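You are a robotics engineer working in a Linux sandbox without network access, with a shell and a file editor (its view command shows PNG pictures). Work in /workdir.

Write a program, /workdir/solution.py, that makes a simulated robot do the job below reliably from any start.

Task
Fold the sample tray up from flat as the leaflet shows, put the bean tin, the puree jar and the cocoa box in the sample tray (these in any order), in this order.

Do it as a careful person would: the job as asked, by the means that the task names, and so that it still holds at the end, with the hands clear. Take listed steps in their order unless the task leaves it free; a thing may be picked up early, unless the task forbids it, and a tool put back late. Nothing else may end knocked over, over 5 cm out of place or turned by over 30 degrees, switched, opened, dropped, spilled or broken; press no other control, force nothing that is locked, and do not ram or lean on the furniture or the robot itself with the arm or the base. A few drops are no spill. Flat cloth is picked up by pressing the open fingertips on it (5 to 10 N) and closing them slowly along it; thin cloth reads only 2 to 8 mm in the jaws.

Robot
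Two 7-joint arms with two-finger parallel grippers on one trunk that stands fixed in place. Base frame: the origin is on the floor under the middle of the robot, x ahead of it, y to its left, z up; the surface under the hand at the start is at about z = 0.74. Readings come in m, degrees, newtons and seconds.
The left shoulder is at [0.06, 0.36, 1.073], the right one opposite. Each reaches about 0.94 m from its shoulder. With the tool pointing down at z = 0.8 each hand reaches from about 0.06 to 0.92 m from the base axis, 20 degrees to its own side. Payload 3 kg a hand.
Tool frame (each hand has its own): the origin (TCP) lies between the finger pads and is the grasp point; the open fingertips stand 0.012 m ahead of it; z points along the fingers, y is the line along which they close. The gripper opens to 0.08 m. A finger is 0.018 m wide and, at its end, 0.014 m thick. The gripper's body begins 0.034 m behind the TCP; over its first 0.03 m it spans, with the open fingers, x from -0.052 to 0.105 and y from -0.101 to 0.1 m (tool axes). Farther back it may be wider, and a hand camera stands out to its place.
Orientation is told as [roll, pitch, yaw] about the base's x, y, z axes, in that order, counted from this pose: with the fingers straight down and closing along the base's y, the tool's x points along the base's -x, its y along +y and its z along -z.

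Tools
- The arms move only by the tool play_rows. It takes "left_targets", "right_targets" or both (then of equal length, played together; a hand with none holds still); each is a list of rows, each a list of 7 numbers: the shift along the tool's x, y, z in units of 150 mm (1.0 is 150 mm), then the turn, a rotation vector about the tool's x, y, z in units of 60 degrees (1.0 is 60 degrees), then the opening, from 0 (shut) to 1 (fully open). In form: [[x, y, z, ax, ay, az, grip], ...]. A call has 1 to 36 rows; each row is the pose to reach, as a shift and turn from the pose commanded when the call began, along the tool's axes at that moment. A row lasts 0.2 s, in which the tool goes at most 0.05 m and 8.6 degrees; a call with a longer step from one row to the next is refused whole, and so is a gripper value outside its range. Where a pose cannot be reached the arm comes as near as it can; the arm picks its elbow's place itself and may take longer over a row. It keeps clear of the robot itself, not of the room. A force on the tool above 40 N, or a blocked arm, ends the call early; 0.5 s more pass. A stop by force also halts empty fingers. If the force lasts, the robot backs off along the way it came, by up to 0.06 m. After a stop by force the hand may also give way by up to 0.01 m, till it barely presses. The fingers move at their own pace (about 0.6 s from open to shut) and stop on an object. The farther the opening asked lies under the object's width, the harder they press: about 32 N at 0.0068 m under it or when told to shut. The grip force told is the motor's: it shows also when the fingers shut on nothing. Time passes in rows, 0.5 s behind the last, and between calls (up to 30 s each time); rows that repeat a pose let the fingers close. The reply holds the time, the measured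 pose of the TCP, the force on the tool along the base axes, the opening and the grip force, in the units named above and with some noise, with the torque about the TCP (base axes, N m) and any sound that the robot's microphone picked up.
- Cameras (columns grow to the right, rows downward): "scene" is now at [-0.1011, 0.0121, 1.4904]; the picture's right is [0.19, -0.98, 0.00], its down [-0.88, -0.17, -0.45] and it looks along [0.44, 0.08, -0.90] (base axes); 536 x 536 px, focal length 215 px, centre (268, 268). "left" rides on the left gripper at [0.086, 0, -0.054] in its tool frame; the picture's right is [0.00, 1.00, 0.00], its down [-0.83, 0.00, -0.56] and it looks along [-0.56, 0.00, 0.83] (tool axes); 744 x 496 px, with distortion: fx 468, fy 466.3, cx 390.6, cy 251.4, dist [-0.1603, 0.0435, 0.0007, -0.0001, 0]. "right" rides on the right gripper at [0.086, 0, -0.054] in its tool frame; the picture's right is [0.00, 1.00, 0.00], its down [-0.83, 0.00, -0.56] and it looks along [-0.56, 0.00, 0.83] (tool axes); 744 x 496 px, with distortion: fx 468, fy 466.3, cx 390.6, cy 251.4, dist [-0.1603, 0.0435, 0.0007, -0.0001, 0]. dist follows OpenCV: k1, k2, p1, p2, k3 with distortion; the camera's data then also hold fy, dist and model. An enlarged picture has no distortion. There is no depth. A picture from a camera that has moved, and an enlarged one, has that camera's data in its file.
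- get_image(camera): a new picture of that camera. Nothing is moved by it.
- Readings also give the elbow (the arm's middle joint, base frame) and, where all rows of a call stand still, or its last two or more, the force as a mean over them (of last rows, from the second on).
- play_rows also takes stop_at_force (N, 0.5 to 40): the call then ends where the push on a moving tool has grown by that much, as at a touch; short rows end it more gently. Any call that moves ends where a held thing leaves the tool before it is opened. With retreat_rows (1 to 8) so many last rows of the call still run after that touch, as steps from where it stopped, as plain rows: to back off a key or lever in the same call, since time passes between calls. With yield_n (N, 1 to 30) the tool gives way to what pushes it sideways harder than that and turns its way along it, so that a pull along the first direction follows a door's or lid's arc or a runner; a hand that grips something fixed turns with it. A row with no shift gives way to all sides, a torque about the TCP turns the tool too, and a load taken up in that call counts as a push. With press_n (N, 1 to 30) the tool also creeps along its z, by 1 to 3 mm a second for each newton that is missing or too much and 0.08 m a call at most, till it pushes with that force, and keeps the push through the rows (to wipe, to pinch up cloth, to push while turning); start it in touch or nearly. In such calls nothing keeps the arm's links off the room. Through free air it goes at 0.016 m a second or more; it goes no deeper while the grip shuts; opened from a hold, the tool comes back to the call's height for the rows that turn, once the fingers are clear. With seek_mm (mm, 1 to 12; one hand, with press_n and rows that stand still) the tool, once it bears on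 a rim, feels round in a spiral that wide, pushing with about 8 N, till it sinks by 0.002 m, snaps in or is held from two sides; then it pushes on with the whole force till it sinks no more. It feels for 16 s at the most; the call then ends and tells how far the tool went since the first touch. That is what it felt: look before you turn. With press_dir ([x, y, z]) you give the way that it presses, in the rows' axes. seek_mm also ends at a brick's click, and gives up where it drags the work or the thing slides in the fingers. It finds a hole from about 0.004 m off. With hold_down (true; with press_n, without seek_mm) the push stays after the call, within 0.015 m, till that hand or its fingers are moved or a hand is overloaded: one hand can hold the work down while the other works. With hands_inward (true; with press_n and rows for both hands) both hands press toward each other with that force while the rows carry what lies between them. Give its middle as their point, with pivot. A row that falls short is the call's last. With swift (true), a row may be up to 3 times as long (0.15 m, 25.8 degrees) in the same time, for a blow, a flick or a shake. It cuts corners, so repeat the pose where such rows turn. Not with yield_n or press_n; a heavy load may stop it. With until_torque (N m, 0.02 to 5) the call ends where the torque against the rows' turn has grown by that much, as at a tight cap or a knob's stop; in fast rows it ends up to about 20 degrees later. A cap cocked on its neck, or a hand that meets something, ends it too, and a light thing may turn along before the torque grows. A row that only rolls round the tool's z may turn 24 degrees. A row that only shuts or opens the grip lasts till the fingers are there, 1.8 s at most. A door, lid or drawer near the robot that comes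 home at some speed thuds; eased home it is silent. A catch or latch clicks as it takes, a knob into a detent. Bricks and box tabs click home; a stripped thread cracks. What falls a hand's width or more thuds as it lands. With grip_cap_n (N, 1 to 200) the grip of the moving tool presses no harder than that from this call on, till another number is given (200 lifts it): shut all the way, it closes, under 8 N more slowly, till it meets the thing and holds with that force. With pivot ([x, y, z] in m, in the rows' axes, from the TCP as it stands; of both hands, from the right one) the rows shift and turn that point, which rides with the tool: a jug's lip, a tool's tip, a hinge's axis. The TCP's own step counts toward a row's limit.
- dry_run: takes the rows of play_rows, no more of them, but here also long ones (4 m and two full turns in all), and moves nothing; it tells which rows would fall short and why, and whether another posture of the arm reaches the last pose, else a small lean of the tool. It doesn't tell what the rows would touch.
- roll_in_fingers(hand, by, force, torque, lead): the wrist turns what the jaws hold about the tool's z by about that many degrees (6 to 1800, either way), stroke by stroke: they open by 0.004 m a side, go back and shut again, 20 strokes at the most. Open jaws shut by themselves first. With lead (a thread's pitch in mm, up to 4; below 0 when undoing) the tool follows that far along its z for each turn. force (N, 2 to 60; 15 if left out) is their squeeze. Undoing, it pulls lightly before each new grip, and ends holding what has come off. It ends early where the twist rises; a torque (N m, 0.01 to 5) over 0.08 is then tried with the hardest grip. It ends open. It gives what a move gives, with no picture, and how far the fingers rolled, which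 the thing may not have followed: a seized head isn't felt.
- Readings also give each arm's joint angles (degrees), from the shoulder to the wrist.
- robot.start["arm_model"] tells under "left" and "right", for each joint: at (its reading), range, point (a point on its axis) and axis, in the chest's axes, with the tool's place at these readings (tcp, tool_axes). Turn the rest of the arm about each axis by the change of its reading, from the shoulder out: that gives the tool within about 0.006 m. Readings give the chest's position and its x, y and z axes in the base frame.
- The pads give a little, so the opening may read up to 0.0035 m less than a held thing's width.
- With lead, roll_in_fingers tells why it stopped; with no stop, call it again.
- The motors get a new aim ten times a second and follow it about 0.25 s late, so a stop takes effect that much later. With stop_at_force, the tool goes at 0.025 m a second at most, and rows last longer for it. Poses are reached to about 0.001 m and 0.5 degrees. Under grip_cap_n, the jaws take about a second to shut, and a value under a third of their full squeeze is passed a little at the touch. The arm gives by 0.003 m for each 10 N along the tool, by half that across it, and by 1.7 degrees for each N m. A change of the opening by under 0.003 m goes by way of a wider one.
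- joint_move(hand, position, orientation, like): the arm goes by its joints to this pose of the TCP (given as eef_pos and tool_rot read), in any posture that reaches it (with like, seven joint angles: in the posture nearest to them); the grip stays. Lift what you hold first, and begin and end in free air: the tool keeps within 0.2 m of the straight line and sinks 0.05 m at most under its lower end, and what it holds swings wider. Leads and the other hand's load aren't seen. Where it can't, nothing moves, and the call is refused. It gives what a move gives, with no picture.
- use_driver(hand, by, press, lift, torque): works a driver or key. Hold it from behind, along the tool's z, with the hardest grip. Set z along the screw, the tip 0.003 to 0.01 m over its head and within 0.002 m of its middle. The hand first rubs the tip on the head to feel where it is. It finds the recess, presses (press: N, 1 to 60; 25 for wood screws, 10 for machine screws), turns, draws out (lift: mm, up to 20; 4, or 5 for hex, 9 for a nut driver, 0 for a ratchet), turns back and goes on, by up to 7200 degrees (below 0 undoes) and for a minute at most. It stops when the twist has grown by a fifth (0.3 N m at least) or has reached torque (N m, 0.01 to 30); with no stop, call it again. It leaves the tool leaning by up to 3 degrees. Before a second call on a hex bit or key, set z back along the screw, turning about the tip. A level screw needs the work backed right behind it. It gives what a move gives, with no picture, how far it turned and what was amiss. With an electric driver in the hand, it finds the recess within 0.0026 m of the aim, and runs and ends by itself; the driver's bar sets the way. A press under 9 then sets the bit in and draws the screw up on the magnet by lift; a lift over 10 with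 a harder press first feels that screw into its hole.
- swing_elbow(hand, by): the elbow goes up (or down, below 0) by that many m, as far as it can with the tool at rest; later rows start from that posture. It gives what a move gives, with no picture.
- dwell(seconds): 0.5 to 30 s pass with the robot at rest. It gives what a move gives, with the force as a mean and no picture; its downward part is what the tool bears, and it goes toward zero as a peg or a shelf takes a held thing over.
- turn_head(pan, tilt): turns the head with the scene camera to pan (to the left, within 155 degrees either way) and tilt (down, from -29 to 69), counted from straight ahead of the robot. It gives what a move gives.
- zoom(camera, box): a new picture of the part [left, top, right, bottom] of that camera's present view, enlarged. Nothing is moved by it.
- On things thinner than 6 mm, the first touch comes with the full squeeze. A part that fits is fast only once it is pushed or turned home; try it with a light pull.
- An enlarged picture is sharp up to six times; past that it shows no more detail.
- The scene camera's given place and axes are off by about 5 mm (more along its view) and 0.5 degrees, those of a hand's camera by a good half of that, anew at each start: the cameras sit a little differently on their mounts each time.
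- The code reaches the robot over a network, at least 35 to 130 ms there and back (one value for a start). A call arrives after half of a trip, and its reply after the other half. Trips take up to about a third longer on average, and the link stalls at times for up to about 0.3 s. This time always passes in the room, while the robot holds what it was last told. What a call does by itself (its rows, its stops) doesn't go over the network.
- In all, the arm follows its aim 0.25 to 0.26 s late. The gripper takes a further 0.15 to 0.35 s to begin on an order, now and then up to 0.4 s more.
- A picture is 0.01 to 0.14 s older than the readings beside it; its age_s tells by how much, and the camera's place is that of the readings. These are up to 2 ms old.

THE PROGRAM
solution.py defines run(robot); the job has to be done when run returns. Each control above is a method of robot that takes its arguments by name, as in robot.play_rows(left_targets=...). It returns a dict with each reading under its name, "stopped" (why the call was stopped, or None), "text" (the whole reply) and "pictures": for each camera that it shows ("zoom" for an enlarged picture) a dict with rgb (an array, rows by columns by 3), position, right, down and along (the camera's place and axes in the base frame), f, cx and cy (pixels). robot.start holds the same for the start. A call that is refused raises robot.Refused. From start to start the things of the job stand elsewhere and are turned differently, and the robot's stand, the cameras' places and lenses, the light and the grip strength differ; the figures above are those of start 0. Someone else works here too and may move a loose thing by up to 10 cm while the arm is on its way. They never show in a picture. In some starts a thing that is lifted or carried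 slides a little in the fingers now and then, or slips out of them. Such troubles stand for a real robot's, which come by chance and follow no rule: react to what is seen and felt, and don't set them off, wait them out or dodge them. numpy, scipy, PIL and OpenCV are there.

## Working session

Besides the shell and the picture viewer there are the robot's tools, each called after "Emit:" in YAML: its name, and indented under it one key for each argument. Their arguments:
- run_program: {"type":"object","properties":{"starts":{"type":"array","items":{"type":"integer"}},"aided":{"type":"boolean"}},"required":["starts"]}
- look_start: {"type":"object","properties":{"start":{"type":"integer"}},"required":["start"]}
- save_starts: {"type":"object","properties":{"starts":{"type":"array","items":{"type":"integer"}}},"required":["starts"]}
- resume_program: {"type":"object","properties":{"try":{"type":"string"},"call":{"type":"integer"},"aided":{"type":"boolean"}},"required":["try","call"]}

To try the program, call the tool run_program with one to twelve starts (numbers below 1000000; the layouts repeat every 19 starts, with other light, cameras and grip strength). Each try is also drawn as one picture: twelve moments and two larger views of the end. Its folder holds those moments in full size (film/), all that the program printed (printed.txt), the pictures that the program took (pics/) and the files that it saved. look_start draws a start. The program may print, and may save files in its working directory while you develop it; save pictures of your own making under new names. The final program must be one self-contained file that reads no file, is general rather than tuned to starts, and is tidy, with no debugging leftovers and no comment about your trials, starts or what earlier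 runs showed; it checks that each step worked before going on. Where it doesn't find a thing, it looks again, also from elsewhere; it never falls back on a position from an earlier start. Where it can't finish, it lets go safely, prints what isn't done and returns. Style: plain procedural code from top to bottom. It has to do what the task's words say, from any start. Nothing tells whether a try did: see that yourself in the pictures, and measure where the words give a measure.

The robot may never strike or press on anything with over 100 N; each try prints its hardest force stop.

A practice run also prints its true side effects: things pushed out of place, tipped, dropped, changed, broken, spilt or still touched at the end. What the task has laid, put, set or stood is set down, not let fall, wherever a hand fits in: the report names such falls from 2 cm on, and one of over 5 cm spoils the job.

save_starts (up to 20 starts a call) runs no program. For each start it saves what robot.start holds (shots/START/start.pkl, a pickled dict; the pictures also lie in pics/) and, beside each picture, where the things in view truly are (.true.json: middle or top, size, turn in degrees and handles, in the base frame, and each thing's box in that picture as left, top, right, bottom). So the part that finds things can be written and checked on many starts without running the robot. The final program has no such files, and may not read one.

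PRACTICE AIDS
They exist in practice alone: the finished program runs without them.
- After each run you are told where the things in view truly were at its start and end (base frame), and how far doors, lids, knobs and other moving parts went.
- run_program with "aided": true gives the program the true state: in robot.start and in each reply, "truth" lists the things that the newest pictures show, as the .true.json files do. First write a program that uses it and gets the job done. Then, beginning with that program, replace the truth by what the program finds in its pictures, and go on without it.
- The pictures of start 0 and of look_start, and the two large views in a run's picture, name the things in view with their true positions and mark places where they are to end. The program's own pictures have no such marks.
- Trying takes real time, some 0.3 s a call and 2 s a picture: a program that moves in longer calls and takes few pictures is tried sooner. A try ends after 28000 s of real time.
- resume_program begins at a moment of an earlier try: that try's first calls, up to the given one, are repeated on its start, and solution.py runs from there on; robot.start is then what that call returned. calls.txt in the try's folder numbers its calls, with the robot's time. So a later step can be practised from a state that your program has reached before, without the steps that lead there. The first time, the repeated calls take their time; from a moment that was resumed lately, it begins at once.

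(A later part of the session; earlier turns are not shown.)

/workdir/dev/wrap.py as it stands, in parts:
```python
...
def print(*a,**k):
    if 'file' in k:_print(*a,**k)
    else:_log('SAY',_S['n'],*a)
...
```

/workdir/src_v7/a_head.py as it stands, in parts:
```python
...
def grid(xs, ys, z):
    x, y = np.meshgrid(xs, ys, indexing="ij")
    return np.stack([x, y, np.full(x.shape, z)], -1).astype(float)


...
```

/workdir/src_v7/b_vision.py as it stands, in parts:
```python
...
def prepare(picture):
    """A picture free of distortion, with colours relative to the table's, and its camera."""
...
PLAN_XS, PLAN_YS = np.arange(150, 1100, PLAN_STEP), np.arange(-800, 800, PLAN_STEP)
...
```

```bash
cd /workdir && cat > /tmp/t10.py <<'E'
import sys,json,glob,numpy as np,cv2
from PIL import Image,ImageDraw
exec(open('/workdir/src/a_head.py').read()+open('/workdir/src/b_vision.py').read())
def load(f):
    d=json.load(open(f[:-4]+'.json'));d['rgb']=cv2.imread(f)[...,::-1].copy();return prepare(d)
G=grid(PLAN_XS,PLAN_YS,0);REG=(G[...,0]>230)&(G[...,0]<900)&(abs(G[...,1])<580)
W=Image.new('RGB',(320*6,214*4))
for j,(s,cam,F) in enumerate(((3000,'left',find_tin),(3005,'left',find_tin),(3009,'left',find_tin),(3002,'right',find_box))):
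    fs=sorted(glob.glob(f'/workdir/runs/073_start{s}/pics/*_{cam}.png'),key=lambda f:int(f.split('/')[-1].split('_')[0]))
    fs=fs[-8:-2] if cam=='left' else fs[-4:]
    for k,f in enumerate(fs):
        a,m=F(load(f),REG);i=Image.open(f).resize((320,214));t='%d %s %s %.2f'%(s,f.split('/')[-1][:-4],None if a is None else np.round(a).astype(int),m);print(t)
        ImageDraw.Draw(i).text((3,3),t,fill=(255,0,0));W.paste(i,(320*k,214*j))
W.save('/tmp/a.png')
E
python3 /tmp/t10.py
```

```text
3000 468_left [536 140   0] 0.18
3000 472_left [536 140   0] 0.18
3000 481_left [460 430   0] 1.00
3000 489_left [538 140   0] 0.13
3000 498_left [384 368   0] 1.00
3000 510_left [444  56   0] 1.00
3005 547_left [ 576 -124    0] 0.07
3005 550_left [ 576 -124    0] 0.07
3005 560_left [346 466   0] 0.95
3005 569_left [ 574 -124    0] 0.10
3005 578_left [398 490   0] 0.93
3005 590_left [436  60   0] 1.00
3009 586_left [500 138   0] 0.08
3009 590_left [502 140   0] 0.07
3009 599_left [370 462   0] 1.00
3009 608_left [502 140   0] 0.03
3009 619_left [422 500   0] 1.00
3009 632_left [404  60   0] 1.00
3002 121_right None 0.00
3002 502_right [ 361 -273   16] 0.99
3002 520_right [ 394 -171 -134] 0.98
3002 571_right None 0.00
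```

View /tmp/a.png

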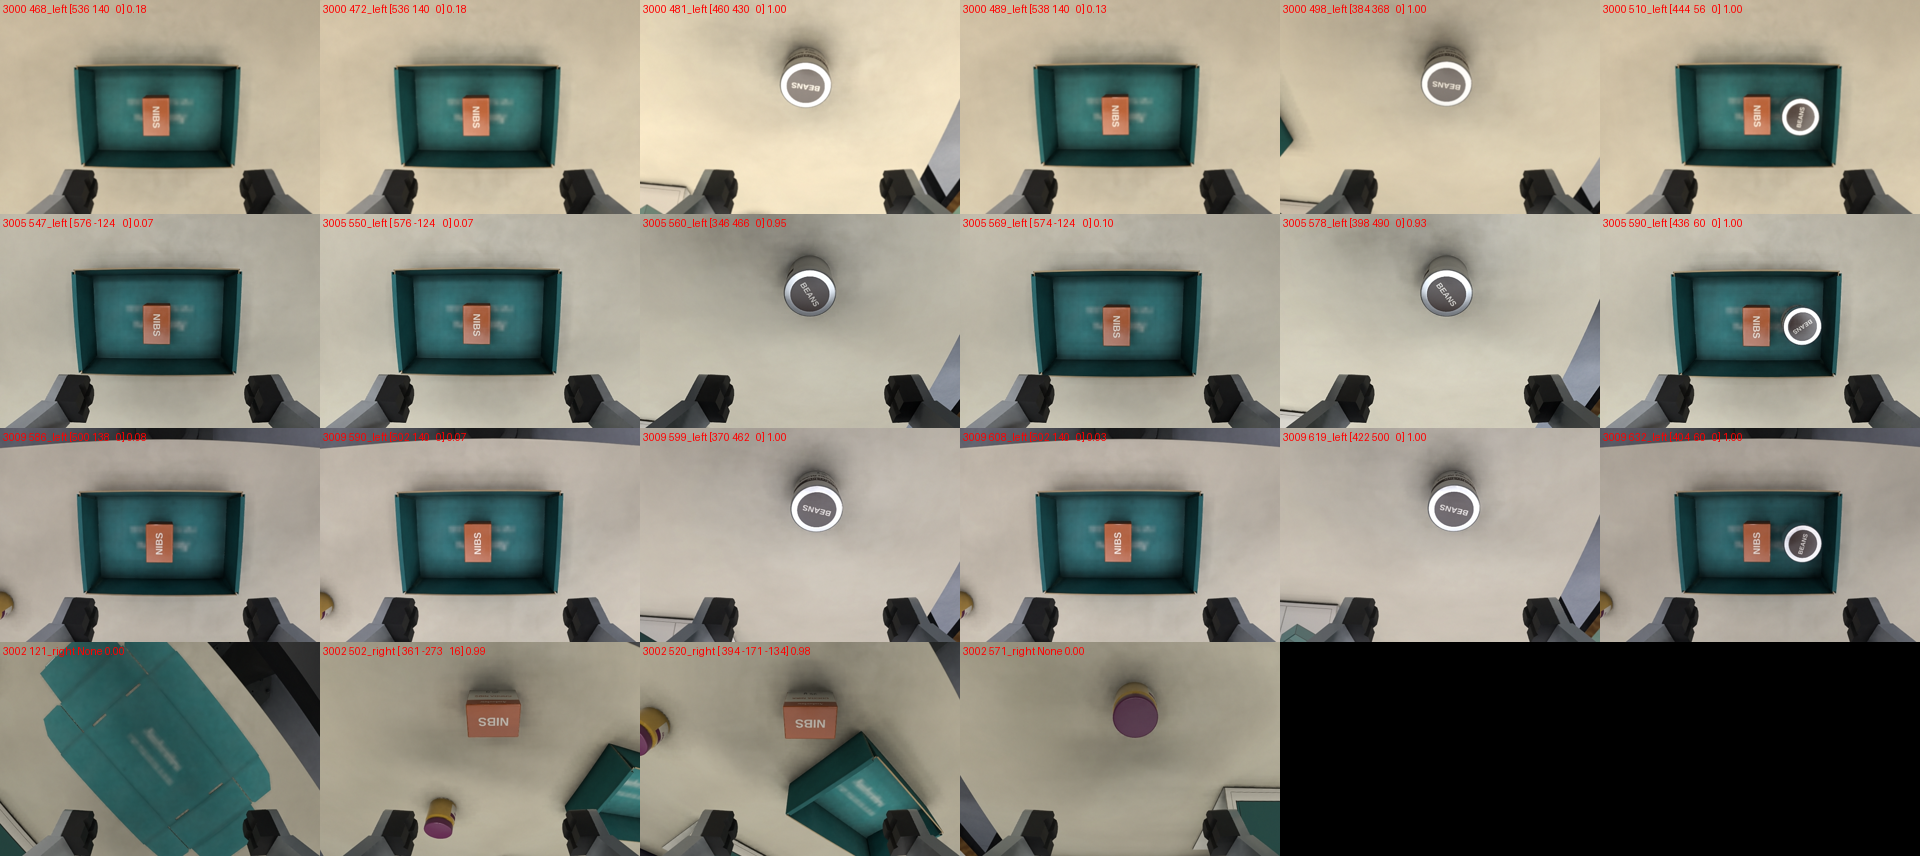

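```bash
cd /workdir && cat > dev/ends.py <<'E'
import glob,sys
from PIL import Image,ImageDraw
rs=sorted(glob.glob(f'/workdir/runs/{sys.argv[1]}_*'))
W=Image.new('RGB',(4*360,240*((len(rs)+3)//4)))
for k,r in enumerate(rs):
    f=sorted(glob.glob(r+'/pics/*_left.png'),key=lambda f:int(f.split('/')[-1].split('_')[0]))[-1]
    i=Image.open(f).crop((90,70,654,446)).resize((360,240),Image.LANCZOS); ImageDraw.Draw(i).text((3,3),r[-4:],fill=(255,0,0))
    W.paste(i,(360*(k%4),240*(k//4)))
W.save('/tmp/a.png')
E
python3 dev/ends.py 073; md5sum solution.py
```

```text
089beaeaa166d000cbfac9f68fba11b3  solution.py
```

View /tmp/a.png

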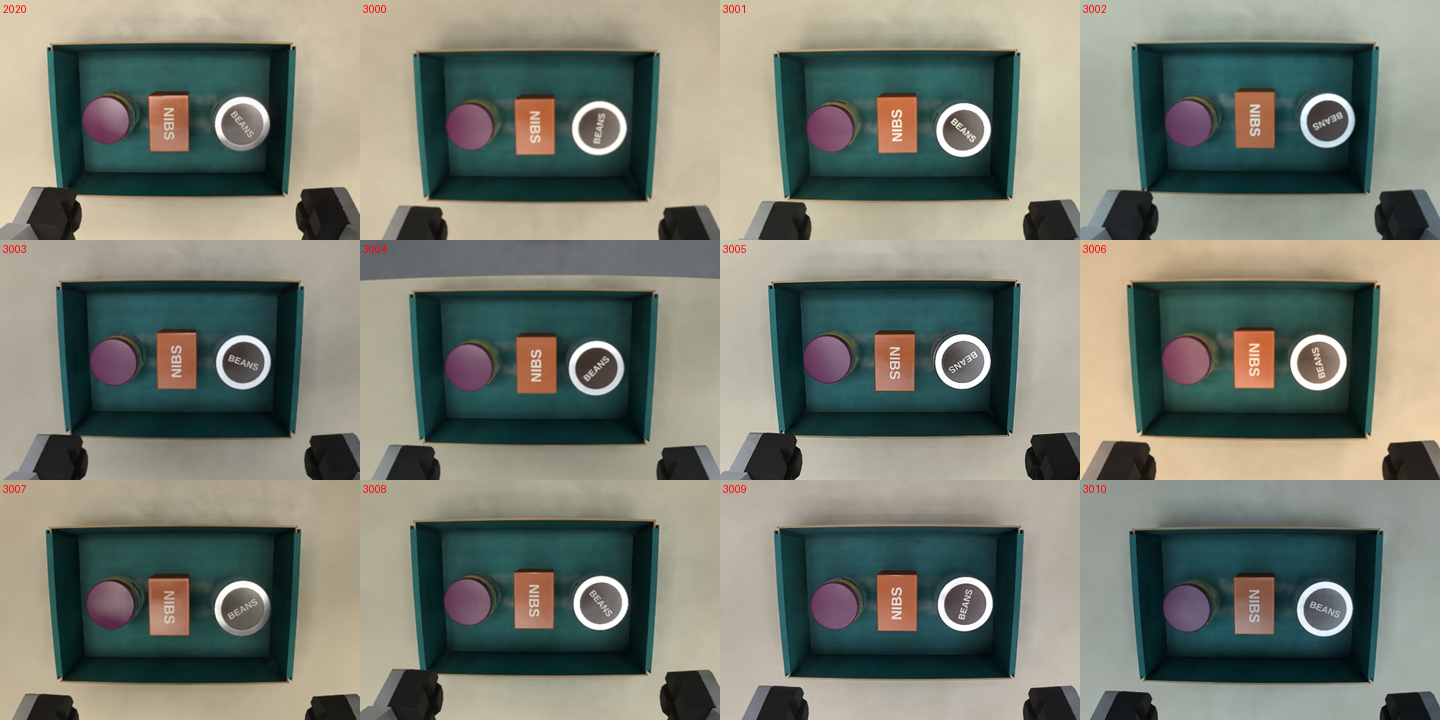

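Emit:
run_program:
  starts: [3011,3012,3013,3014,3015,3016,3017,3018]

```text
start 3011: the program ran to its end; ended at 966 s after 502 calls; force stops 1, the hardest at 40 N; side effects: none; picture: runs/074_start3011/film.png
truly, at the start (base frame, m): sample tray middle [0.358, -0.079, 0.741], turned 87.0 degrees; bean tin middle [0.414, 0.308, 0.765], turned -17.0 degrees; sample tray inside top [0.354, -0.078, 0.742], turned 87.0 degrees; puree jar middle [0.555, -0.297, 0.764], turned -79.0 degrees; cocoa box middle [0.579, -0.381, 0.763], turned 123.0 degrees; sample tray left inner wall middle [0.35, -0.274, 0.741], turned to 0.0 degrees (shut 90.0, open 0.0); sample tray left front ear middle [0.445, -0.216, 0.741], turned to 0.0 degrees (shut 90.0, open 0.0); sample tray left wall top middle [0.351, -0.244, 0.741], turned to 0.0 degrees (shut 90.0, open 0.0); sample tray left outer wall middle [0.352, -0.213, 0.741], turned to 0.0 degrees (shut 90.0, open 0.0); sample tray right front ear middle [0.457, 0.05, 0.741], turned to 0.0 degrees (shut 90.0, open 0.0); leaflet middle [0.753, -0.086, 0.873], turned -92.0 degrees; sample tray right inner wall middle [0.367, 0.117, 0.741], turned to 0.0 degrees (shut 90.0, open 0.0); sample tray right wall top middle [0.366, 0.087, 0.741], turned to 0.0 degrees (shut 90.0, open 0.0); sample tray right outer wall middle [0.365, 0.056, 0.741], turned to 0.0 degrees (shut 90.0, open 0.0); sample tray left back ear middle [0.26, -0.207, 0.741], turned to 0.0 degrees (shut 90.0, open 0.0); sample tray front wall middle [0.453, -0.083, 0.741], turned to 0.0 degrees (shut 90.0, open 0.0)
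truly, at the end (base frame, m): sample tray middle [0.413, 0.002, 0.741], turned 90.0 degrees; bean tin middle [0.413, 0.065, 0.767], turned -100.0 degrees; sample tray inside top [0.409, 0.002, 0.742], turned 90.0 degrees; puree jar middle [0.411, -0.055, 0.766], turned -19.0 degrees; cocoa box middle [0.413, 0.003, 0.765], turned 180.0 degrees
truly, parts that move: sample tray left inner wall turns from 90 (shut) to 0 (open) degrees: 0 at the start, 0 to 136 on the way, 92.6 at the end; sample tray left front ear turns from 90 (shut) to 0 (open) degrees: 0 at the start, -23.2 to 145.2 on the way, 89.5 at the end; sample tray left wall top turns from 90 (shut) to 0 (open) degrees: 0 at the start, 0 to 88.1 on the way, 86.7 at the end; sample tray left outer wall turns from 90 (shut) to 0 (open) degrees: 0 at the start, 0 to 90.5 on the way, 89.5 at the end; sample tray right front ear turns from 90 (shut) to 0 (open) degrees: 0 at the start, -23.2 to 144.3 on the way, 89.5 at the end; sample tray right inner wall turns from 90 (shut) to 0 (open) degrees: 0 at the start, 0 to 135.2 on the way, 92.3 at the end; sample tray right wall top turns from 90 (shut) to 0 (open) degrees: 0 at the start, -0.2 to 88.2 on the way, 87 at the end; sample tray right outer wall turns from 90 (shut) to 0 (open) degrees: 0 at the start, 0 to 90.5 on the way, 89.5 at the end
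Moving the blank: stopped in row 12 (right hand): the force on the tool passed its limit at 40 N (the readings are from after the stop); the commanded pose is now the measured one.
The tray is folded, and all three things stand in it.

start 3012: the program ran to its end; ended at 1059 s after 516 calls; force stops 0; side effects: none; picture: runs/074_start3012/film.png
truly, at the start (base frame, m): sample tray middle [0.526, 0.138, 0.741], turned -111.0 degrees; bean tin middle [0.362, 0.355, 0.765], turned 42.0 degrees; sample tray inside top [0.53, 0.136, 0.742], turned -111.0 degrees; puree jar middle [0.489, -0.357, 0.764], turned 104.0 degrees; cocoa box middle [0.527, -0.197, 0.763], turned 127.0 degrees; sample tray left outer wall middle [0.574, 0.263, 0.741], turned to 0.0 degrees (shut 90.0, open 0.0); sample tray left wall top middle [0.584, 0.292, 0.741], turned to 0.0 degrees (shut 90.0, open 0.0); sample tray left front ear middle [0.486, 0.295, 0.741], turned to 0.0 degrees (shut 90.0, open 0.0); sample tray left inner wall middle [0.595, 0.321, 0.741], turned to 0.0 degrees (shut 90.0, open 0.0); sample tray right back ear middle [0.566, -0.02, 0.741], turned to 0.0 degrees (shut 90.0, open 0.0); sample tray left back ear middle [0.66, 0.229, 0.741], turned to 0.0 degrees (shut 90.0, open 0.0); sample tray right inner wall middle [0.457, -0.045, 0.741], turned to 0.0 degrees (shut 90.0, open 0.0); sample tray front wall middle [0.438, 0.171, 0.741], turned to 0.0 degrees (shut 90.0, open 0.0); sample tray right wall top middle [0.468, -0.017, 0.741], turned to 0.0 degrees (shut 90.0, open 0.0); sample tray back wall middle [0.615, 0.104, 0.741], turned to 0.0 degrees (shut 90.0, open 0.0); sample tray right outer wall middle [0.479, 0.012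, 0.741], turned to 0.0 degrees (shut 90.0, open 0.0)
truly, at the end (base frame, m): sample tray middle [0.436, -0.003, 0.741], turned -90.0 degrees; bean tin middle [0.436, 0.055, 0.767], turned -49.0 degrees; sample tray inside top [0.44, -0.003, 0.742], turned -90.0 degrees; puree jar middle [0.435, -0.061, 0.766], turned -167.0 degrees; cocoa box middle [0.436, -0.003, 0.765], turned 180.0 degrees
truly, parts that move: sample tray left outer wall turns from 90 (shut) to 0 (open) degrees: 0 at the start, -0.1 to 90.6 on the way, 89.5 at the end; sample tray left wall top turns from 90 (shut) to 0 (open) degrees: 0 at the start, 0 to 88.4 on the way, 87.2 at the end; sample tray left front ear turns from 90 (shut) to 0 (open) degrees: 0 at the start, -20.6 to 148.6 on the way, 89.6 at the end; sample tray left inner wall turns from 90 (shut) to 0 (open) degrees: 0 at the start, -0.1 to 136.2 on the way, 92.1 at the end; sample tray right back ear turns from 90 (shut) to 0 (open) degrees: 0 at the start, -26.7 to 146.9 on the way, 89.5 at the end; sample tray left back ear turns from 90 (shut) to 0 (open) degrees: 0 at the start, -26.7 to 147.9 on the way, 89.5 at the end; sample tray right inner wall turns from 90 (shut) to 0 (open) degrees: 0 at the start, 0 to 138.2 on the way, 92.2 at the end; sample tray front wall turns from 90 (shut) to 0 (open) degrees: 0 at the start, 0 to 146.5 on the way, 86.5 at the end
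Trying to lock the right end wall: the end wall is not folded between the fingers.
The tray is folded, and all three things stand in it.

start 3013: the program ran to its end; ended at 1192 s after 690 calls; force stops 6, the hardest at 50 N; side effects: none; picture: runs/074_start3013/film.png
truly, at the start (base frame, m): sample tray middle [0.428, -0.052, 0.741], turned -68.0 degrees; bean tin middle [0.382, 0.252, 0.765], turned 163.0 degrees; sample tray inside top [0.432, -0.051, 0.742], turned -68.0 degrees; puree jar middle [0.579, -0.343, 0.764], turned -89.0 degrees; cocoa box middle [0.406, -0.348, 0.763], turned -90.0 degrees; sample tray right inner wall middle [0.503, -0.233, 0.741], turned to 0.0 degrees (shut 90.0, open 0.0); sample tray right wall top middle [0.491, -0.205, 0.741], turned to 0.0 degrees (shut 90.0, open 0.0); sample tray right front ear middle [0.393, -0.21, 0.741], turned to 0.0 degrees (shut 90.0, open 0.0); sample tray right outer wall middle [0.48, -0.176, 0.741], turned to 0.0 degrees (shut 90.0, open 0.0); sample tray left outer wall middle [0.377, 0.072, 0.741], turned to 0.0 degrees (shut 90.0, open 0.0); sample tray left wall top middle [0.365, 0.101, 0.741], turned to 0.0 degrees (shut 90.0, open 0.0); sample tray left back ear middle [0.463, 0.106, 0.741], turned to 0.0 degrees (shut 90.0, open 0.0); sample tray left inner wall middle [0.353, 0.129, 0.741], turned to 0.0 degrees (shut 90.0, open 0.0); sample tray left front ear middle [0.291, 0.035, 0.741], turned to 0.0 degrees (shut 90.0, open 0.0); sample tray back wall middle [0.516, -0.016, 0.741], turned to 0.0 degrees (shut 90.0, open 0.0); sample tray right back ear middle [0.565, -0.139, 0.741], turned to 0.0 degrees (shut 90.0, open 0.0)
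truly, at the end (base frame, m): sample tray middle [0.415, -0.027, 0.741], turned -90.0 degrees; bean tin middle [0.527, 0.3, 0.765], turned 163.0 degrees; sample tray inside top [0.419, -0.027, 0.742], turned -90.0 degrees; puree jar middle [0.579, -0.343, 0.764], turned -89.0 degrees; cocoa box middle [0.388, -0.42, 0.763], turned -90.0 degrees
truly, parts that move: sample tray right inner wall turns from 90 (shut) to 0 (open) degrees: 0 at the start, 0 to 135.5 on the way, 92.1 at the end; sample tray right wall top turns from 90 (shut) to 0 (open) degrees: 0 at the start, 0 to 88.6 on the way, 87.2 at the end; sample tray right front ear turns from 90 (shut) to 0 (open) degrees: 0 at the start, -27.7 to 143.5 on the way, 89.5 at the end; sample tray right outer wall turns from 90 (shut) to 0 (open) degrees: 0 at the start, 0 to 90.5 on the way, 89.5 at the end; sample tray left outer wall turns from 90 (shut) to 0 (open) degrees: 0 at the start, -0.1 to 91.8 on the way, 50.2 at the end; sample tray left wall top turns from 90 (shut) to 0 (open) degrees: 0 at the start, 0 to 10.8 on the way, 1.5 at the end; sample tray left back ear turns from 90 (shut) to 0 (open) degrees: 0 at the start, -14.7 to 148.6 on the way, 88.5 at the end; sample tray left inner wall turns from 90 (shut) to 0 (open) degrees: 0 at the start, -0.1 to 116.9 on the way, 67.3 at the end
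Trying to raise the near long wall: stopped in row 2 (right hand): the force on the tool passed its limit at 40 N (the readings are from after the stop); the commanded pose is now the measured one.
Trying to raise the near long wall: stopped in row 2 (right hand): the force on the tool passed its limit at 40 N (the readings are from after the stop); the commanded pose is now the measured one.
Trying to lock the right end wall: stopped in row 2 (right hand): the force on the tool passed its limit at 40 N (the readings are from after the stop); the commanded pose is now the measured one.
Trying to lock the left end wall: stopped in row 2 (left hand): the force on the tool passed its limit at 40 N (the readings are from after the stop); the commanded pose is now the measured one.
Trying to lock the left end wall: stopped in row 2 (left hand): the force on the tool passed its limit at 50 N (the readings are from after the stop); the commanded pose is now the measured one.
Trying to lock the left end wall: stopped in row 1 (left hand): the held thing left the tool; the commanded pose is now the measured one.
Trying to lock the left end wall: the tray is not found.
Trying to lock the left end wall: the tray is not found.
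Trying to lock the left end wall: the tray is not found.
Trying to lock the left end wall: the tray is not found.
Trying to lock the left end wall: the tray is not found.
Trying to lock the left end wall: the tray is not found.
Could not lock the left end wall.
Not done: folding the tray, packing the cocoa box, packing the bean tin, packing the puree jar.

start 3014: the program ran to its end; ended at 1442 s after 758 calls; force stops 1, the hardest at 40 N; side effects: none; picture: runs/074_start3014/film.png
truly, at the start (base frame, m): sample tray middle [0.377, 0.101, 0.741], turned -115.0 degrees; bean tin middle [0.361, 0.552, 0.765], turned -158.0 degrees; sample tray inside top [0.381, 0.099, 0.742], turned -115.0 degrees; puree jar middle [0.581, -0.111, 0.764], turned 69.0 degrees; cocoa box middle [0.552, -0.237, 0.763], turned 139.0 degrees; sample tray right back ear middle [0.405, -0.059, 0.741], turned to 0.0 degrees (shut 90.0, open 0.0); sample tray back wall middle [0.463, 0.061, 0.741], turned to 0.0 degrees (shut 90.0, open 0.0); sample tray right outer wall middle [0.32, -0.021, 0.741], turned to 0.0 degrees (shut 90.0, open 0.0); sample tray right wall top middle [0.307, -0.049, 0.741], turned to 0.0 degrees (shut 90.0, open 0.0); sample tray right inner wall middle [0.294, -0.076, 0.741], turned to 0.0 degrees (shut 90.0, open 0.0); sample tray left inner wall middle [0.46, 0.278, 0.741], turned to 0.0 degrees (shut 90.0, open 0.0); sample tray left wall top middle [0.447, 0.251, 0.741], turned to 0.0 degrees (shut 90.0, open 0.0); leaflet middle [0.755, 0.02, 0.873], turned -92.0 degrees; sample tray left outer wall middle [0.434, 0.223, 0.741], turned to 0.0 degrees (shut 90.0, open 0.0); sample tray left front ear middle [0.349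, 0.261, 0.741], turned to 0.0 degrees (shut 90.0, open 0.0); sample tray right front ear middle [0.237, 0.02, 0.741], turned to 0.0 degrees (shut 90.0, open 0.0)
truly, at the end (base frame, m): sample tray middle [0.427, 0.001, 0.741], turned -90.0 degrees; bean tin middle [0.361, 0.552, 0.765], turned -158.0 degrees; sample tray inside top [0.431, 0.001, 0.742], turned -90.0 degrees; puree jar middle [0.57, -0.41, 0.764], turned 69.0 degrees; cocoa box middle [0.532, -0.3, 0.763], turned 139.0 degrees
truly, parts that move: sample tray right back ear turns from 90 (shut) to 0 (open) degrees: 0 at the start, -27.2 to 149.6 on the way, 89 at the end; sample tray back wall turns from 90 (shut) to 0 (open) degrees: 0 at the start, 0 to 148.8 on the way, 89.3 at the end; sample tray right outer wall turns from 90 (shut) to 0 (open) degrees: 0 at the start, 0 to 0.2 on the way, 0 at the end; sample tray right wall top turns from 90 (shut) to 0 (open) degrees: 0 at the start, -0.3 to 0.5 on the way, -0 at the end; sample tray right inner wall turns from 90 (shut) to 0 (open) degrees: 0 at the start, 0 to 0.3 on the way, 0.1 at the end; sample tray left inner wall turns from 90 (shut) to 0 (open) degrees: 0 at the start, -0.1 to 0 on the way, -0.1 at the end; sample tray left wall top turns from 90 (shut) to 0 (open) degrees: 0 at the start, 0 to 0.6 on the way, 0.4 at the end; sample tray left outer wall turns from 90 (shut) to 0 (open) degrees: 0 at the start, 0 to 0.1 on the way, 0 at the end
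Trying to raise the near long wall: stopped in row 12 (left hand): the force on the tool passed its limit at 40 N (the readings are from after the stop); the commanded pose is now the measured one.
Trying to fold the right ears: the fingers came down on an ear.
Trying to fold the right ears: the fingers came down on an ear.
Trying to fold the right ears: the fingers came down on an ear.
Trying to fold the right ears: the fingers came down on an ear.
Trying to fold the right ears: the fingers came down on an ear.
Trying to fold the right ears: the fingers came down on an ear.
Trying to fold the right ears: the fingers came down on an ear.
Trying to fold the left ears: the fingers came down on an ear.
Trying to fold the left ears: the fingers came down on an ear.
Trying to fold the left ears: the fingers came down on an ear.
Trying to fold the left ears: the fingers came down on an ear.
Trying to fold the left ears: the fingers came down on an ear.
Trying to fold the left ears: the fingers came down on an ear.
Trying to fold the left ears: the fingers came down on an ear.
Trying to fold the left ears: the fingers came down on an ear.
Trying to fold the left ears: the fingers came down on an ear.
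Could not fold the left ears.
Not done: folding the tray, packing the cocoa box, packing the bean tin, packing the puree jar.

start 3015: the program ran to its end; ended at 1196 s after 576 calls; force stops 0; side effects: none; picture: runs/074_start3015/film.png
truly, at the start (base frame, m): sample tray middle [0.695, 0.114, 0.741], turned -122.0 degrees; bean tin middle [0.614, 0.408, 0.765], turned 163.0 degrees; sample tray inside top [0.699, 0.112, 0.742], turned -122.0 degrees; puree jar middle [0.714, -0.269, 0.764], turned 4.0 degrees; cocoa box middle [0.623, -0.42, 0.763], turned 169.0 degrees; sample tray front wall middle [0.615, 0.164, 0.741], turned to 0.0 degrees (shut 90.0, open 0.0); sample tray left front ear middle [0.687, 0.276, 0.741], turned to 0.0 degrees (shut 90.0, open 0.0); sample tray right front ear middle [0.546, 0.05, 0.741], turned to 0.0 degrees (shut 90.0, open 0.0); sample tray left outer wall middle [0.766, 0.228, 0.741], turned to 0.0 degrees (shut 90.0, open 0.0); sample tray right inner wall middle [0.591, -0.052, 0.741], turned to 0.0 degrees (shut 90.0, open 0.0); sample tray left wall top middle [0.783, 0.254, 0.741], turned to 0.0 degrees (shut 90.0, open 0.0); sample tray right wall top middle [0.607, -0.027, 0.741], turned to 0.0 degrees (shut 90.0, open 0.0); sample tray right outer wall middle [0.624, 0.0, 0.741], turned to 0.0 degrees (shut 90.0, open 0.0); sample tray left inner wall middle [0.799, 0.28, 0.741], turned to 0.0 degrees (shut 90.0, open 0.0); sample tray right back ear middle [0.704, -0.048, 0.741], turned to 0.0 degrees (shut 90.0, open 0.0); sample tray back wall middle [0.775, 0.063, 0.741], turned to 0.0 degrees (shut 90.0, open 0.0)
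truly, at the end (base frame, m): sample tray middle [0.552, -0.004, 0.741], turned -91.0 degrees; bean tin middle [0.551, 0.054, 0.767], turned 72.0 degrees; sample tray inside top [0.556, -0.004, 0.742], turned -91.0 degrees; puree jar middle [0.548, -0.062, 0.766], turned 93.0 degrees; cocoa box middle [0.551, -0.006, 0.765], turned 179.0 degrees
truly, parts that move: sample tray front wall turns from 90 (shut) to 0 (open) degrees: 0 at the start, 0 to 145.4 on the way, 85.6 at the end; sample tray left front ear turns from 90 (shut) to 0 (open) degrees: 0 at the start, -17.2 to 149.9 on the way, 89.5 at the end; sample tray right front ear turns from 90 (shut) to 0 (open) degrees: 0 at the start, -17.2 to 148.1 on the way, 89.5 at the end; sample tray left outer wall turns from 90 (shut) to 0 (open) degrees: 0 at the start, -0.1 to 90.6 on the way, 89.5 at the end; sample tray right inner wall turns from 90 (shut) to 0 (open) degrees: 0 at the start, 0 to 137.8 on the way, 92.8 at the end; sample tray left wall top turns from 90 (shut) to 0 (open) degrees: 0 at the start, 0 to 89.3 on the way, 88 at the end; sample tray right wall top turns from 90 (shut) to 0 (open) degrees: 0 at the start, -0.3 to 88.1 on the way, 86.5 at the end; sample tray right outer wall turns from 90 (shut) to 0 (open) degrees: 0 at the start, 0 to 90.5 on the way, 89.5 at the end
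The tray is folded, and all three things stand in it.

start 3016: the program ran to its end; ended at 1012 s after 515 calls; force stops 2, the hardest at 40 N; side effects: none; picture: runs/074_start3016/film.png
truly, at the start (base frame, m): sample tray middle [0.44, -0.135, 0.741], turned -118.0 degrees; bean tin middle [0.483, 0.3, 0.765], turned -62.0 degrees; sample tray inside top [0.444, -0.137, 0.742], turned -118.0 degrees; puree jar middle [0.641, -0.202, 0.764], turned -48.0 degrees; cocoa box middle [0.633, -0.317, 0.763], turned -119.0 degrees; sample tray left inner wall middle [0.532, 0.038, 0.741], turned to 0.0 degrees (shut 90.0, open 0.0); sample tray left wall top middle [0.517, 0.011, 0.741], turned to 0.0 degrees (shut 90.0, open 0.0); sample tray left front ear middle [0.42, 0.025, 0.741], turned to 0.0 degrees (shut 90.0, open 0.0); sample tray left outer wall middle [0.503, -0.017, 0.741], turned to 0.0 degrees (shut 90.0, open 0.0); sample tray left back ear middle [0.585, -0.061, 0.741], turned to 0.0 degrees (shut 90.0, open 0.0); sample tray front wall middle [0.357, -0.091, 0.741], turned to 0.0 degrees (shut 90.0, open 0.0); sample tray right back ear middle [0.461, -0.296, 0.741], turned to 0.0 degrees (shut 90.0, open 0.0); sample tray back wall middle [0.524, -0.18, 0.741], turned to 0.0 degrees (shut 90.0, open 0.0); leaflet middle [0.808, -0.039, 0.873], turned -84.0 degrees; sample tray right outer wall middle [0.378, -0.254, 0.741], turned to 0.0 degrees (shut 90.0, open 0.0); sample tray right wall top middle [0.363, -0.282, 0.741], turned to 0.0 degrees (shut 90.0, open 0.0)
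truly, at the end (base frame, m): sample tray middle [0.44, -0.006, 0.741], turned -90.0 degrees; bean tin middle [0.442, 0.051, 0.767], turned -152.0 degrees; sample tray inside top [0.444, -0.006, 0.742], turned -90.0 degrees; puree jar middle [0.441, -0.066, 0.766], turned 57.0 degrees; cocoa box middle [0.443, -0.008, 0.765], turned 0.0 degrees
truly, parts that move: sample tray left inner wall turns from 90 (shut) to 0 (open) degrees: 0 at the start, -0.1 to 138.1 on the way, 92.2 at the end; sample tray left wall top turns from 90 (shut) to 0 (open) degrees: 0 at the start, -0.3 to 88.3 on the way, 87 at the end; sample tray left front ear turns from 90 (shut) to 0 (open) degrees: 0 at the start, -22.7 to 146.2 on the way, 89.6 at the end; sample tray left outer wall turns from 90 (shut) to 0 (open) degrees: 0 at the start, -0.1 to 90.6 on the way, 89.5 at the end; sample tray left back ear turns from 90 (shut) to 0 (open) degrees: 0 at the start, -27.7 to 149.2 on the way, 89.6 at the end; sample tray front wall turns from 90 (shut) to 0 (open) degrees: 0 at the start, 0 to 147.3 on the way, 86.7 at the end; sample tray right back ear turns from 90 (shut) to 0 (open) degrees: 0 at the start, -27.7 to 147.3 on the way, 89.6 at the end; sample tray back wall turns from 90 (shut) to 0 (open) degrees: 0 at the start, 0 to 149.5 on the way, 88.1 at the end
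Moving the blank: stopped in row 6 (right hand): the force on the tool passed its limit at 40 N (the readings are from after the stop); the commanded pose is now the measured one.
Trying to lock the left end wall: stopped in row 3 (left hand): the force on the tool passed its limit at 40 N (the readings are from after the stop); the commanded pose is now the measured one.
Trying to put the cocoa box in the tray: the cocoa box is not in the fingers.
The tray is folded, and all three things stand in it.

start 3017: the program ran to its end; ended at 957 s after 459 calls; force stops 0; side effects: none; picture: runs/074_start3017/film.png
truly, at the start (base frame, m): sample tray middle [0.69, -0.022, 0.741], turned -87.0 degrees; bean tin middle [0.536, 0.259, 0.765], turned 103.0 degrees; sample tray inside top [0.694, -0.022, 0.742], turned -87.0 degrees; puree jar middle [0.6, -0.26, 0.764], turned -75.0 degrees; cocoa box middle [0.755, -0.298, 0.763], turned -19.0 degrees; sample tray right inner wall middle [0.701, -0.218, 0.741], turned to 0.0 degrees (shut 90.0, open 0.0); sample tray left front ear middle [0.59, 0.105, 0.741], turned to 0.0 degrees (shut 90.0, open 0.0); sample tray right wall top middle [0.699, -0.187, 0.741], turned to 0.0 degrees (shut 90.0, open 0.0); sample tray right front ear middle [0.605, -0.16, 0.741], turned to 0.0 degrees (shut 90.0, open 0.0); sample tray right outer wall middle [0.697, -0.157, 0.741], turned to 0.0 degrees (shut 90.0, open 0.0); sample tray left inner wall middle [0.68, 0.173, 0.741], turned to 0.0 degrees (shut 90.0, open 0.0); sample tray left wall top middle [0.682, 0.143, 0.741], turned to 0.0 degrees (shut 90.0, open 0.0); sample tray left outer wall middle [0.683, 0.112, 0.741], turned to 0.0 degrees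 (shut 90.0, open 0.0); sample tray front wall middle [0.596, -0.027, 0.741], turned to 0.0 degrees (shut 90.0, open 0.0); sample tray right back ear middle [0.79, -0.15, 0.741], turned to 0.0 degrees (shut 90.0, open 0.0); sample tray left back ear middle [0.776, 0.115, 0.741], turned to 0.0 degrees (shut 90.0, open 0.0)
truly, at the end (base frame, m): sample tray middle [0.632, -0.005, 0.741], turned -89.0 degrees; bean tin middle [0.63, 0.05, 0.767], turned 14.0 degrees; sample tray inside top [0.636, -0.005, 0.742], turned -89.0 degrees; puree jar middle [0.634, -0.068, 0.766], turned 11.0 degrees; cocoa box middle [0.633, -0.008, 0.765], turned 1.0 degrees
truly, parts that move: sample tray right inner wall turns from 90 (shut) to 0 (open) degrees: 0 at the start, 0 to 134.7 on the way, 92.5 at the end; sample tray left front ear turns from 90 (shut) to 0 (open) degrees: 0 at the start, -14.6 to 146 on the way, 89.6 at the end; sample tray right wall top turns from 90 (shut) to 0 (open) degrees: 0 at the start, 0 to 88.3 on the way, 86.8 at the end; sample tray right front ear turns from 90 (shut) to 0 (open) degrees: 0 at the start, -14.6 to 149.6 on the way, 89.6 at the end; sample tray right outer wall turns from 90 (shut) to 0 (open) degrees: 0 at the start, 0 to 90.5 on the way, 89.5 at the end; sample tray left inner wall turns from 90 (shut) to 0 (open) degrees: 0 at the start, 0 to 138.4 on the way, 91.7 at the end; sample tray left wall top turns from 90 (shut) to 0 (open) degrees: 0 at the start, 0 to 88.8 on the way, 87.5 at the end; sample tray left outer wall turns from 90 (shut) to 0 (open) degrees: 0 at the start, -0.1 to 90.6 on the way, 89.5 at the end
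Trying to put the cocoa box in the tray: the cocoa box is not in the fingers.
The tray is folded, and all three things stand in it.

start 3018: the program ran to its end; ended at 1306 s after 667 calls; force stops 6, the hardest at 40 N; side effects: none; picture: runs/074_start3018/film.png
truly, at the start (base frame, m): sample tray middle [0.379, 0.025, 0.741], turned -118.0 degrees; bean tin middle [0.603, 0.456, 0.765], turned -162.0 degrees; sample tray inside top [0.382, 0.023, 0.742], turned -118.0 degrees; puree jar middle [0.376, -0.235, 0.764], turned -19.0 degrees; cocoa box middle [0.467, -0.286, 0.763], turned 123.0 degrees; sample tray left inner wall middle [0.471, 0.197, 0.741], turned to 0.0 degrees (shut 90.0, open 0.0); leaflet middle [0.706, 0.098, 0.873], turned -102.0 degrees; sample tray left wall top middle [0.457, 0.171, 0.741], turned to 0.0 degrees (shut 90.0, open 0.0); sample tray right back ear middle [0.398, -0.136, 0.741], turned to 0.0 degrees (shut 90.0, open 0.0); sample tray left outer wall middle [0.442, 0.144, 0.741], turned to 0.0 degrees (shut 90.0, open 0.0); sample tray left back ear middle [0.524, 0.098, 0.741], turned to 0.0 degrees (shut 90.0, open 0.0); sample tray left front ear middle [0.36, 0.186, 0.741], turned to 0.0 degrees (shut 90.0, open 0.0); sample tray back wall middle [0.462, -0.02, 0.741], turned to 0.0 degrees (shut 90.0, open 0.0); sample tray right outer wall middle [0.315, -0.093, 0.741], turned to 0.0 degrees (shut 90.0, open 0.0); sample tray right wall top middle [0.301, -0.121, 0.741], turned to 0.0 degrees (shut 90.0, open 0.0); sample tray right inner wall middle [0.286, -0.147, 0.741], turned to 0.0 degrees (shut 90.0, open 0.0)
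truly, at the end (base frame, m): sample tray middle [0.33, 0.001, 0.741], turned -91.0 degrees; bean tin middle [0.332, 0.058, 0.767], turned 108.0 degrees; sample tray inside top [0.334, 0.001, 0.742], turned -91.0 degrees; puree jar middle [0.33, -0.059, 0.766], turned 71.0 degrees; cocoa box middle [0.328, 0.003, 0.765], turned 179.0 degrees
truly, parts that move: sample tray left inner wall turns from 90 (shut) to 0 (open) degrees: 0 at the start, 0 to 136.5 on the way, 91.6 at the end; sample tray left wall top turns from 90 (shut) to 0 (open) degrees: 0 at the start, 0 to 89 on the way, 87.7 at the end; sample tray right back ear turns from 90 (shut) to 0 (open) degrees: 0 at the start, -27.7 to 149.5 on the way, 89.6 at the end; sample tray left outer wall turns from 90 (shut) to 0 (open) degrees: 0 at the start, -0.1 to 90.6 on the way, 89.5 at the end; sample tray left back ear turns from 90 (shut) to 0 (open) degrees: 0 at the start, -27.7 to 148 on the way, 89.6 at the end; sample tray left front ear turns from 90 (shut) to 0 (open) degrees: 0 at the start, -30.3 to 149.8 on the way, 89.6 at the end; sample tray back wall turns from 90 (shut) to 0 (open) degrees: 0 at the start, 0 to 149.6 on the way, 89.3 at the end; sample tray right outer wall turns from 90 (shut) to 0 (open) degrees: 0 at the start, -0.1 to 90.6 on the way, 89.5 at the end
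Moving the blank: stopped in row 7 (left hand): the force on the tool passed its limit at 40 N (the readings are from after the stop); the commanded pose is now the measured one.
Moving the blank: stopped in row 6 (left hand): the force on the tool passed its limit at 40 N (the readings are from after the stop); the commanded pose is now the measured one.
Trying to raise the near long wall: stopped in row 3 (right hand): the force on the tool passed its limit at 40 N (the readings are from after the stop); the commanded pose is now the measured one.
Trying to raise the far long wall: stopped in row 3 (right hand): the force on the tool passed its limit at 40 N (the readings are from after the stop); the commanded pose is now the measured one.
Trying to lock the right end wall: a pose is out of reach.
The tray is folded, and all three things stand in it.
```

```bash
cd /workdir; md5sum solution.py; ls runs | tail -12; wc -l src/*.py; cat runs/074_start3013/printed.txt; echo ------; cat runs/074_start3014/printed.txt; ls runs/074_start3013 runs/074_start3014
```

```text
089beaeaa166d000cbfac9f68fba11b3  solution.py
073_start3007
073_start3008
073_start3009
073_start3010
074_start3011
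074_start3012
074_start3013
074_start3014
074_start3015
074_start3016
074_start3017
074_start3018
  141 src/a_head.py
  302 src/b_vision.py
  186 src/c_motion.py
  758 src/d_job.py
 1387 total
Trying to raise the near long wall: stopped in row 2 (right hand): the force on the tool passed its limit at 40 N (the readings are from after the stop); the commanded pose is now the measured one.
Trying to raise the near long wall: stopped in row 2 (right hand): the force on the tool passed its limit at 40 N (the readings are from after the stop); the commanded pose is now the measured one.
Trying to lock the right end wall: stopped in row 2 (right hand): the force on the tool passed its limit at 40 N (the readings are from after the stop); the commanded pose is now the measured one.
Trying to lock the left end wall: stopped in row 2 (left hand): the force on the tool passed its limit at 40 N (the readings are from after the stop); the commanded pose is now the measured one.
Trying to lock the left end wall: stopped in row 2 (left hand): the force on the tool passed its limit at 50 N (the readings are from after the stop); the commanded pose is now the measured one.
Trying to lock the left end wall: stopped in row 1 (left hand): the held thing left the tool; the commanded pose is now the measured one.
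Trying to lock the left end wall: the tray is not found.
Trying to lock the left end wall: the tray is not found.
Trying to lock the left end wall: the tray is not found.
Trying to lock the left end wall: the tray is not found.
Trying to lock the left end wall: the tray is not found.
Trying to lock the left end wall: the tray is not found.
Could not lock the left end wall.
Not done: folding the tray, packing the cocoa box, packing the bean tin, packing the puree jar.
------
Trying to raise the near long wall: stopped in row 12 (left hand): the force on the tool passed its limit at 40 N (the readings are from after the stop); the commanded pose is now the measured one.
Trying to fold the right ears: the fingers came down on an ear.
Trying to fold the right ears: the fingers came down on an ear.
Trying to fold the right ears: the fingers came down on an ear.
Trying to fold the right ears: the fingers came down on an ear.
Trying to fold the right ears: the fingers came down on an ear.
Trying to fold the right ears: the fingers came down on an ear.
Trying to fold the right ears: the fingers came down on an ear.
Trying to fold the left ears: the fingers came down on an ear.
Trying to fold the left ears: the fingers came down on an ear.
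Trying to fold the left ears: the fingers came down on an ear.
Trying to fold the left ears: the fingers came down on an ear.
Trying to fold the left ears: the fingers came down on an ear.
Trying to fold the left ears: the fingers came down on an ear.
Trying to fold the left ears: the fingers came down on an ear.
Trying to fold the left ears: the fingers came down on an ear.
Trying to fold the left ears: the fingers came down on an ear.
Could not fold the left ears.
Not done: folding the tray, packing the cocoa box, packing the bean tin, packing the puree jar.
runs/074_start3013:
calls.txt
film
film.png
pics
printed.txt
solution.py

runs/074_start3014:
calls.txt
film
film.png
pics
printed.txt
solution.py
```

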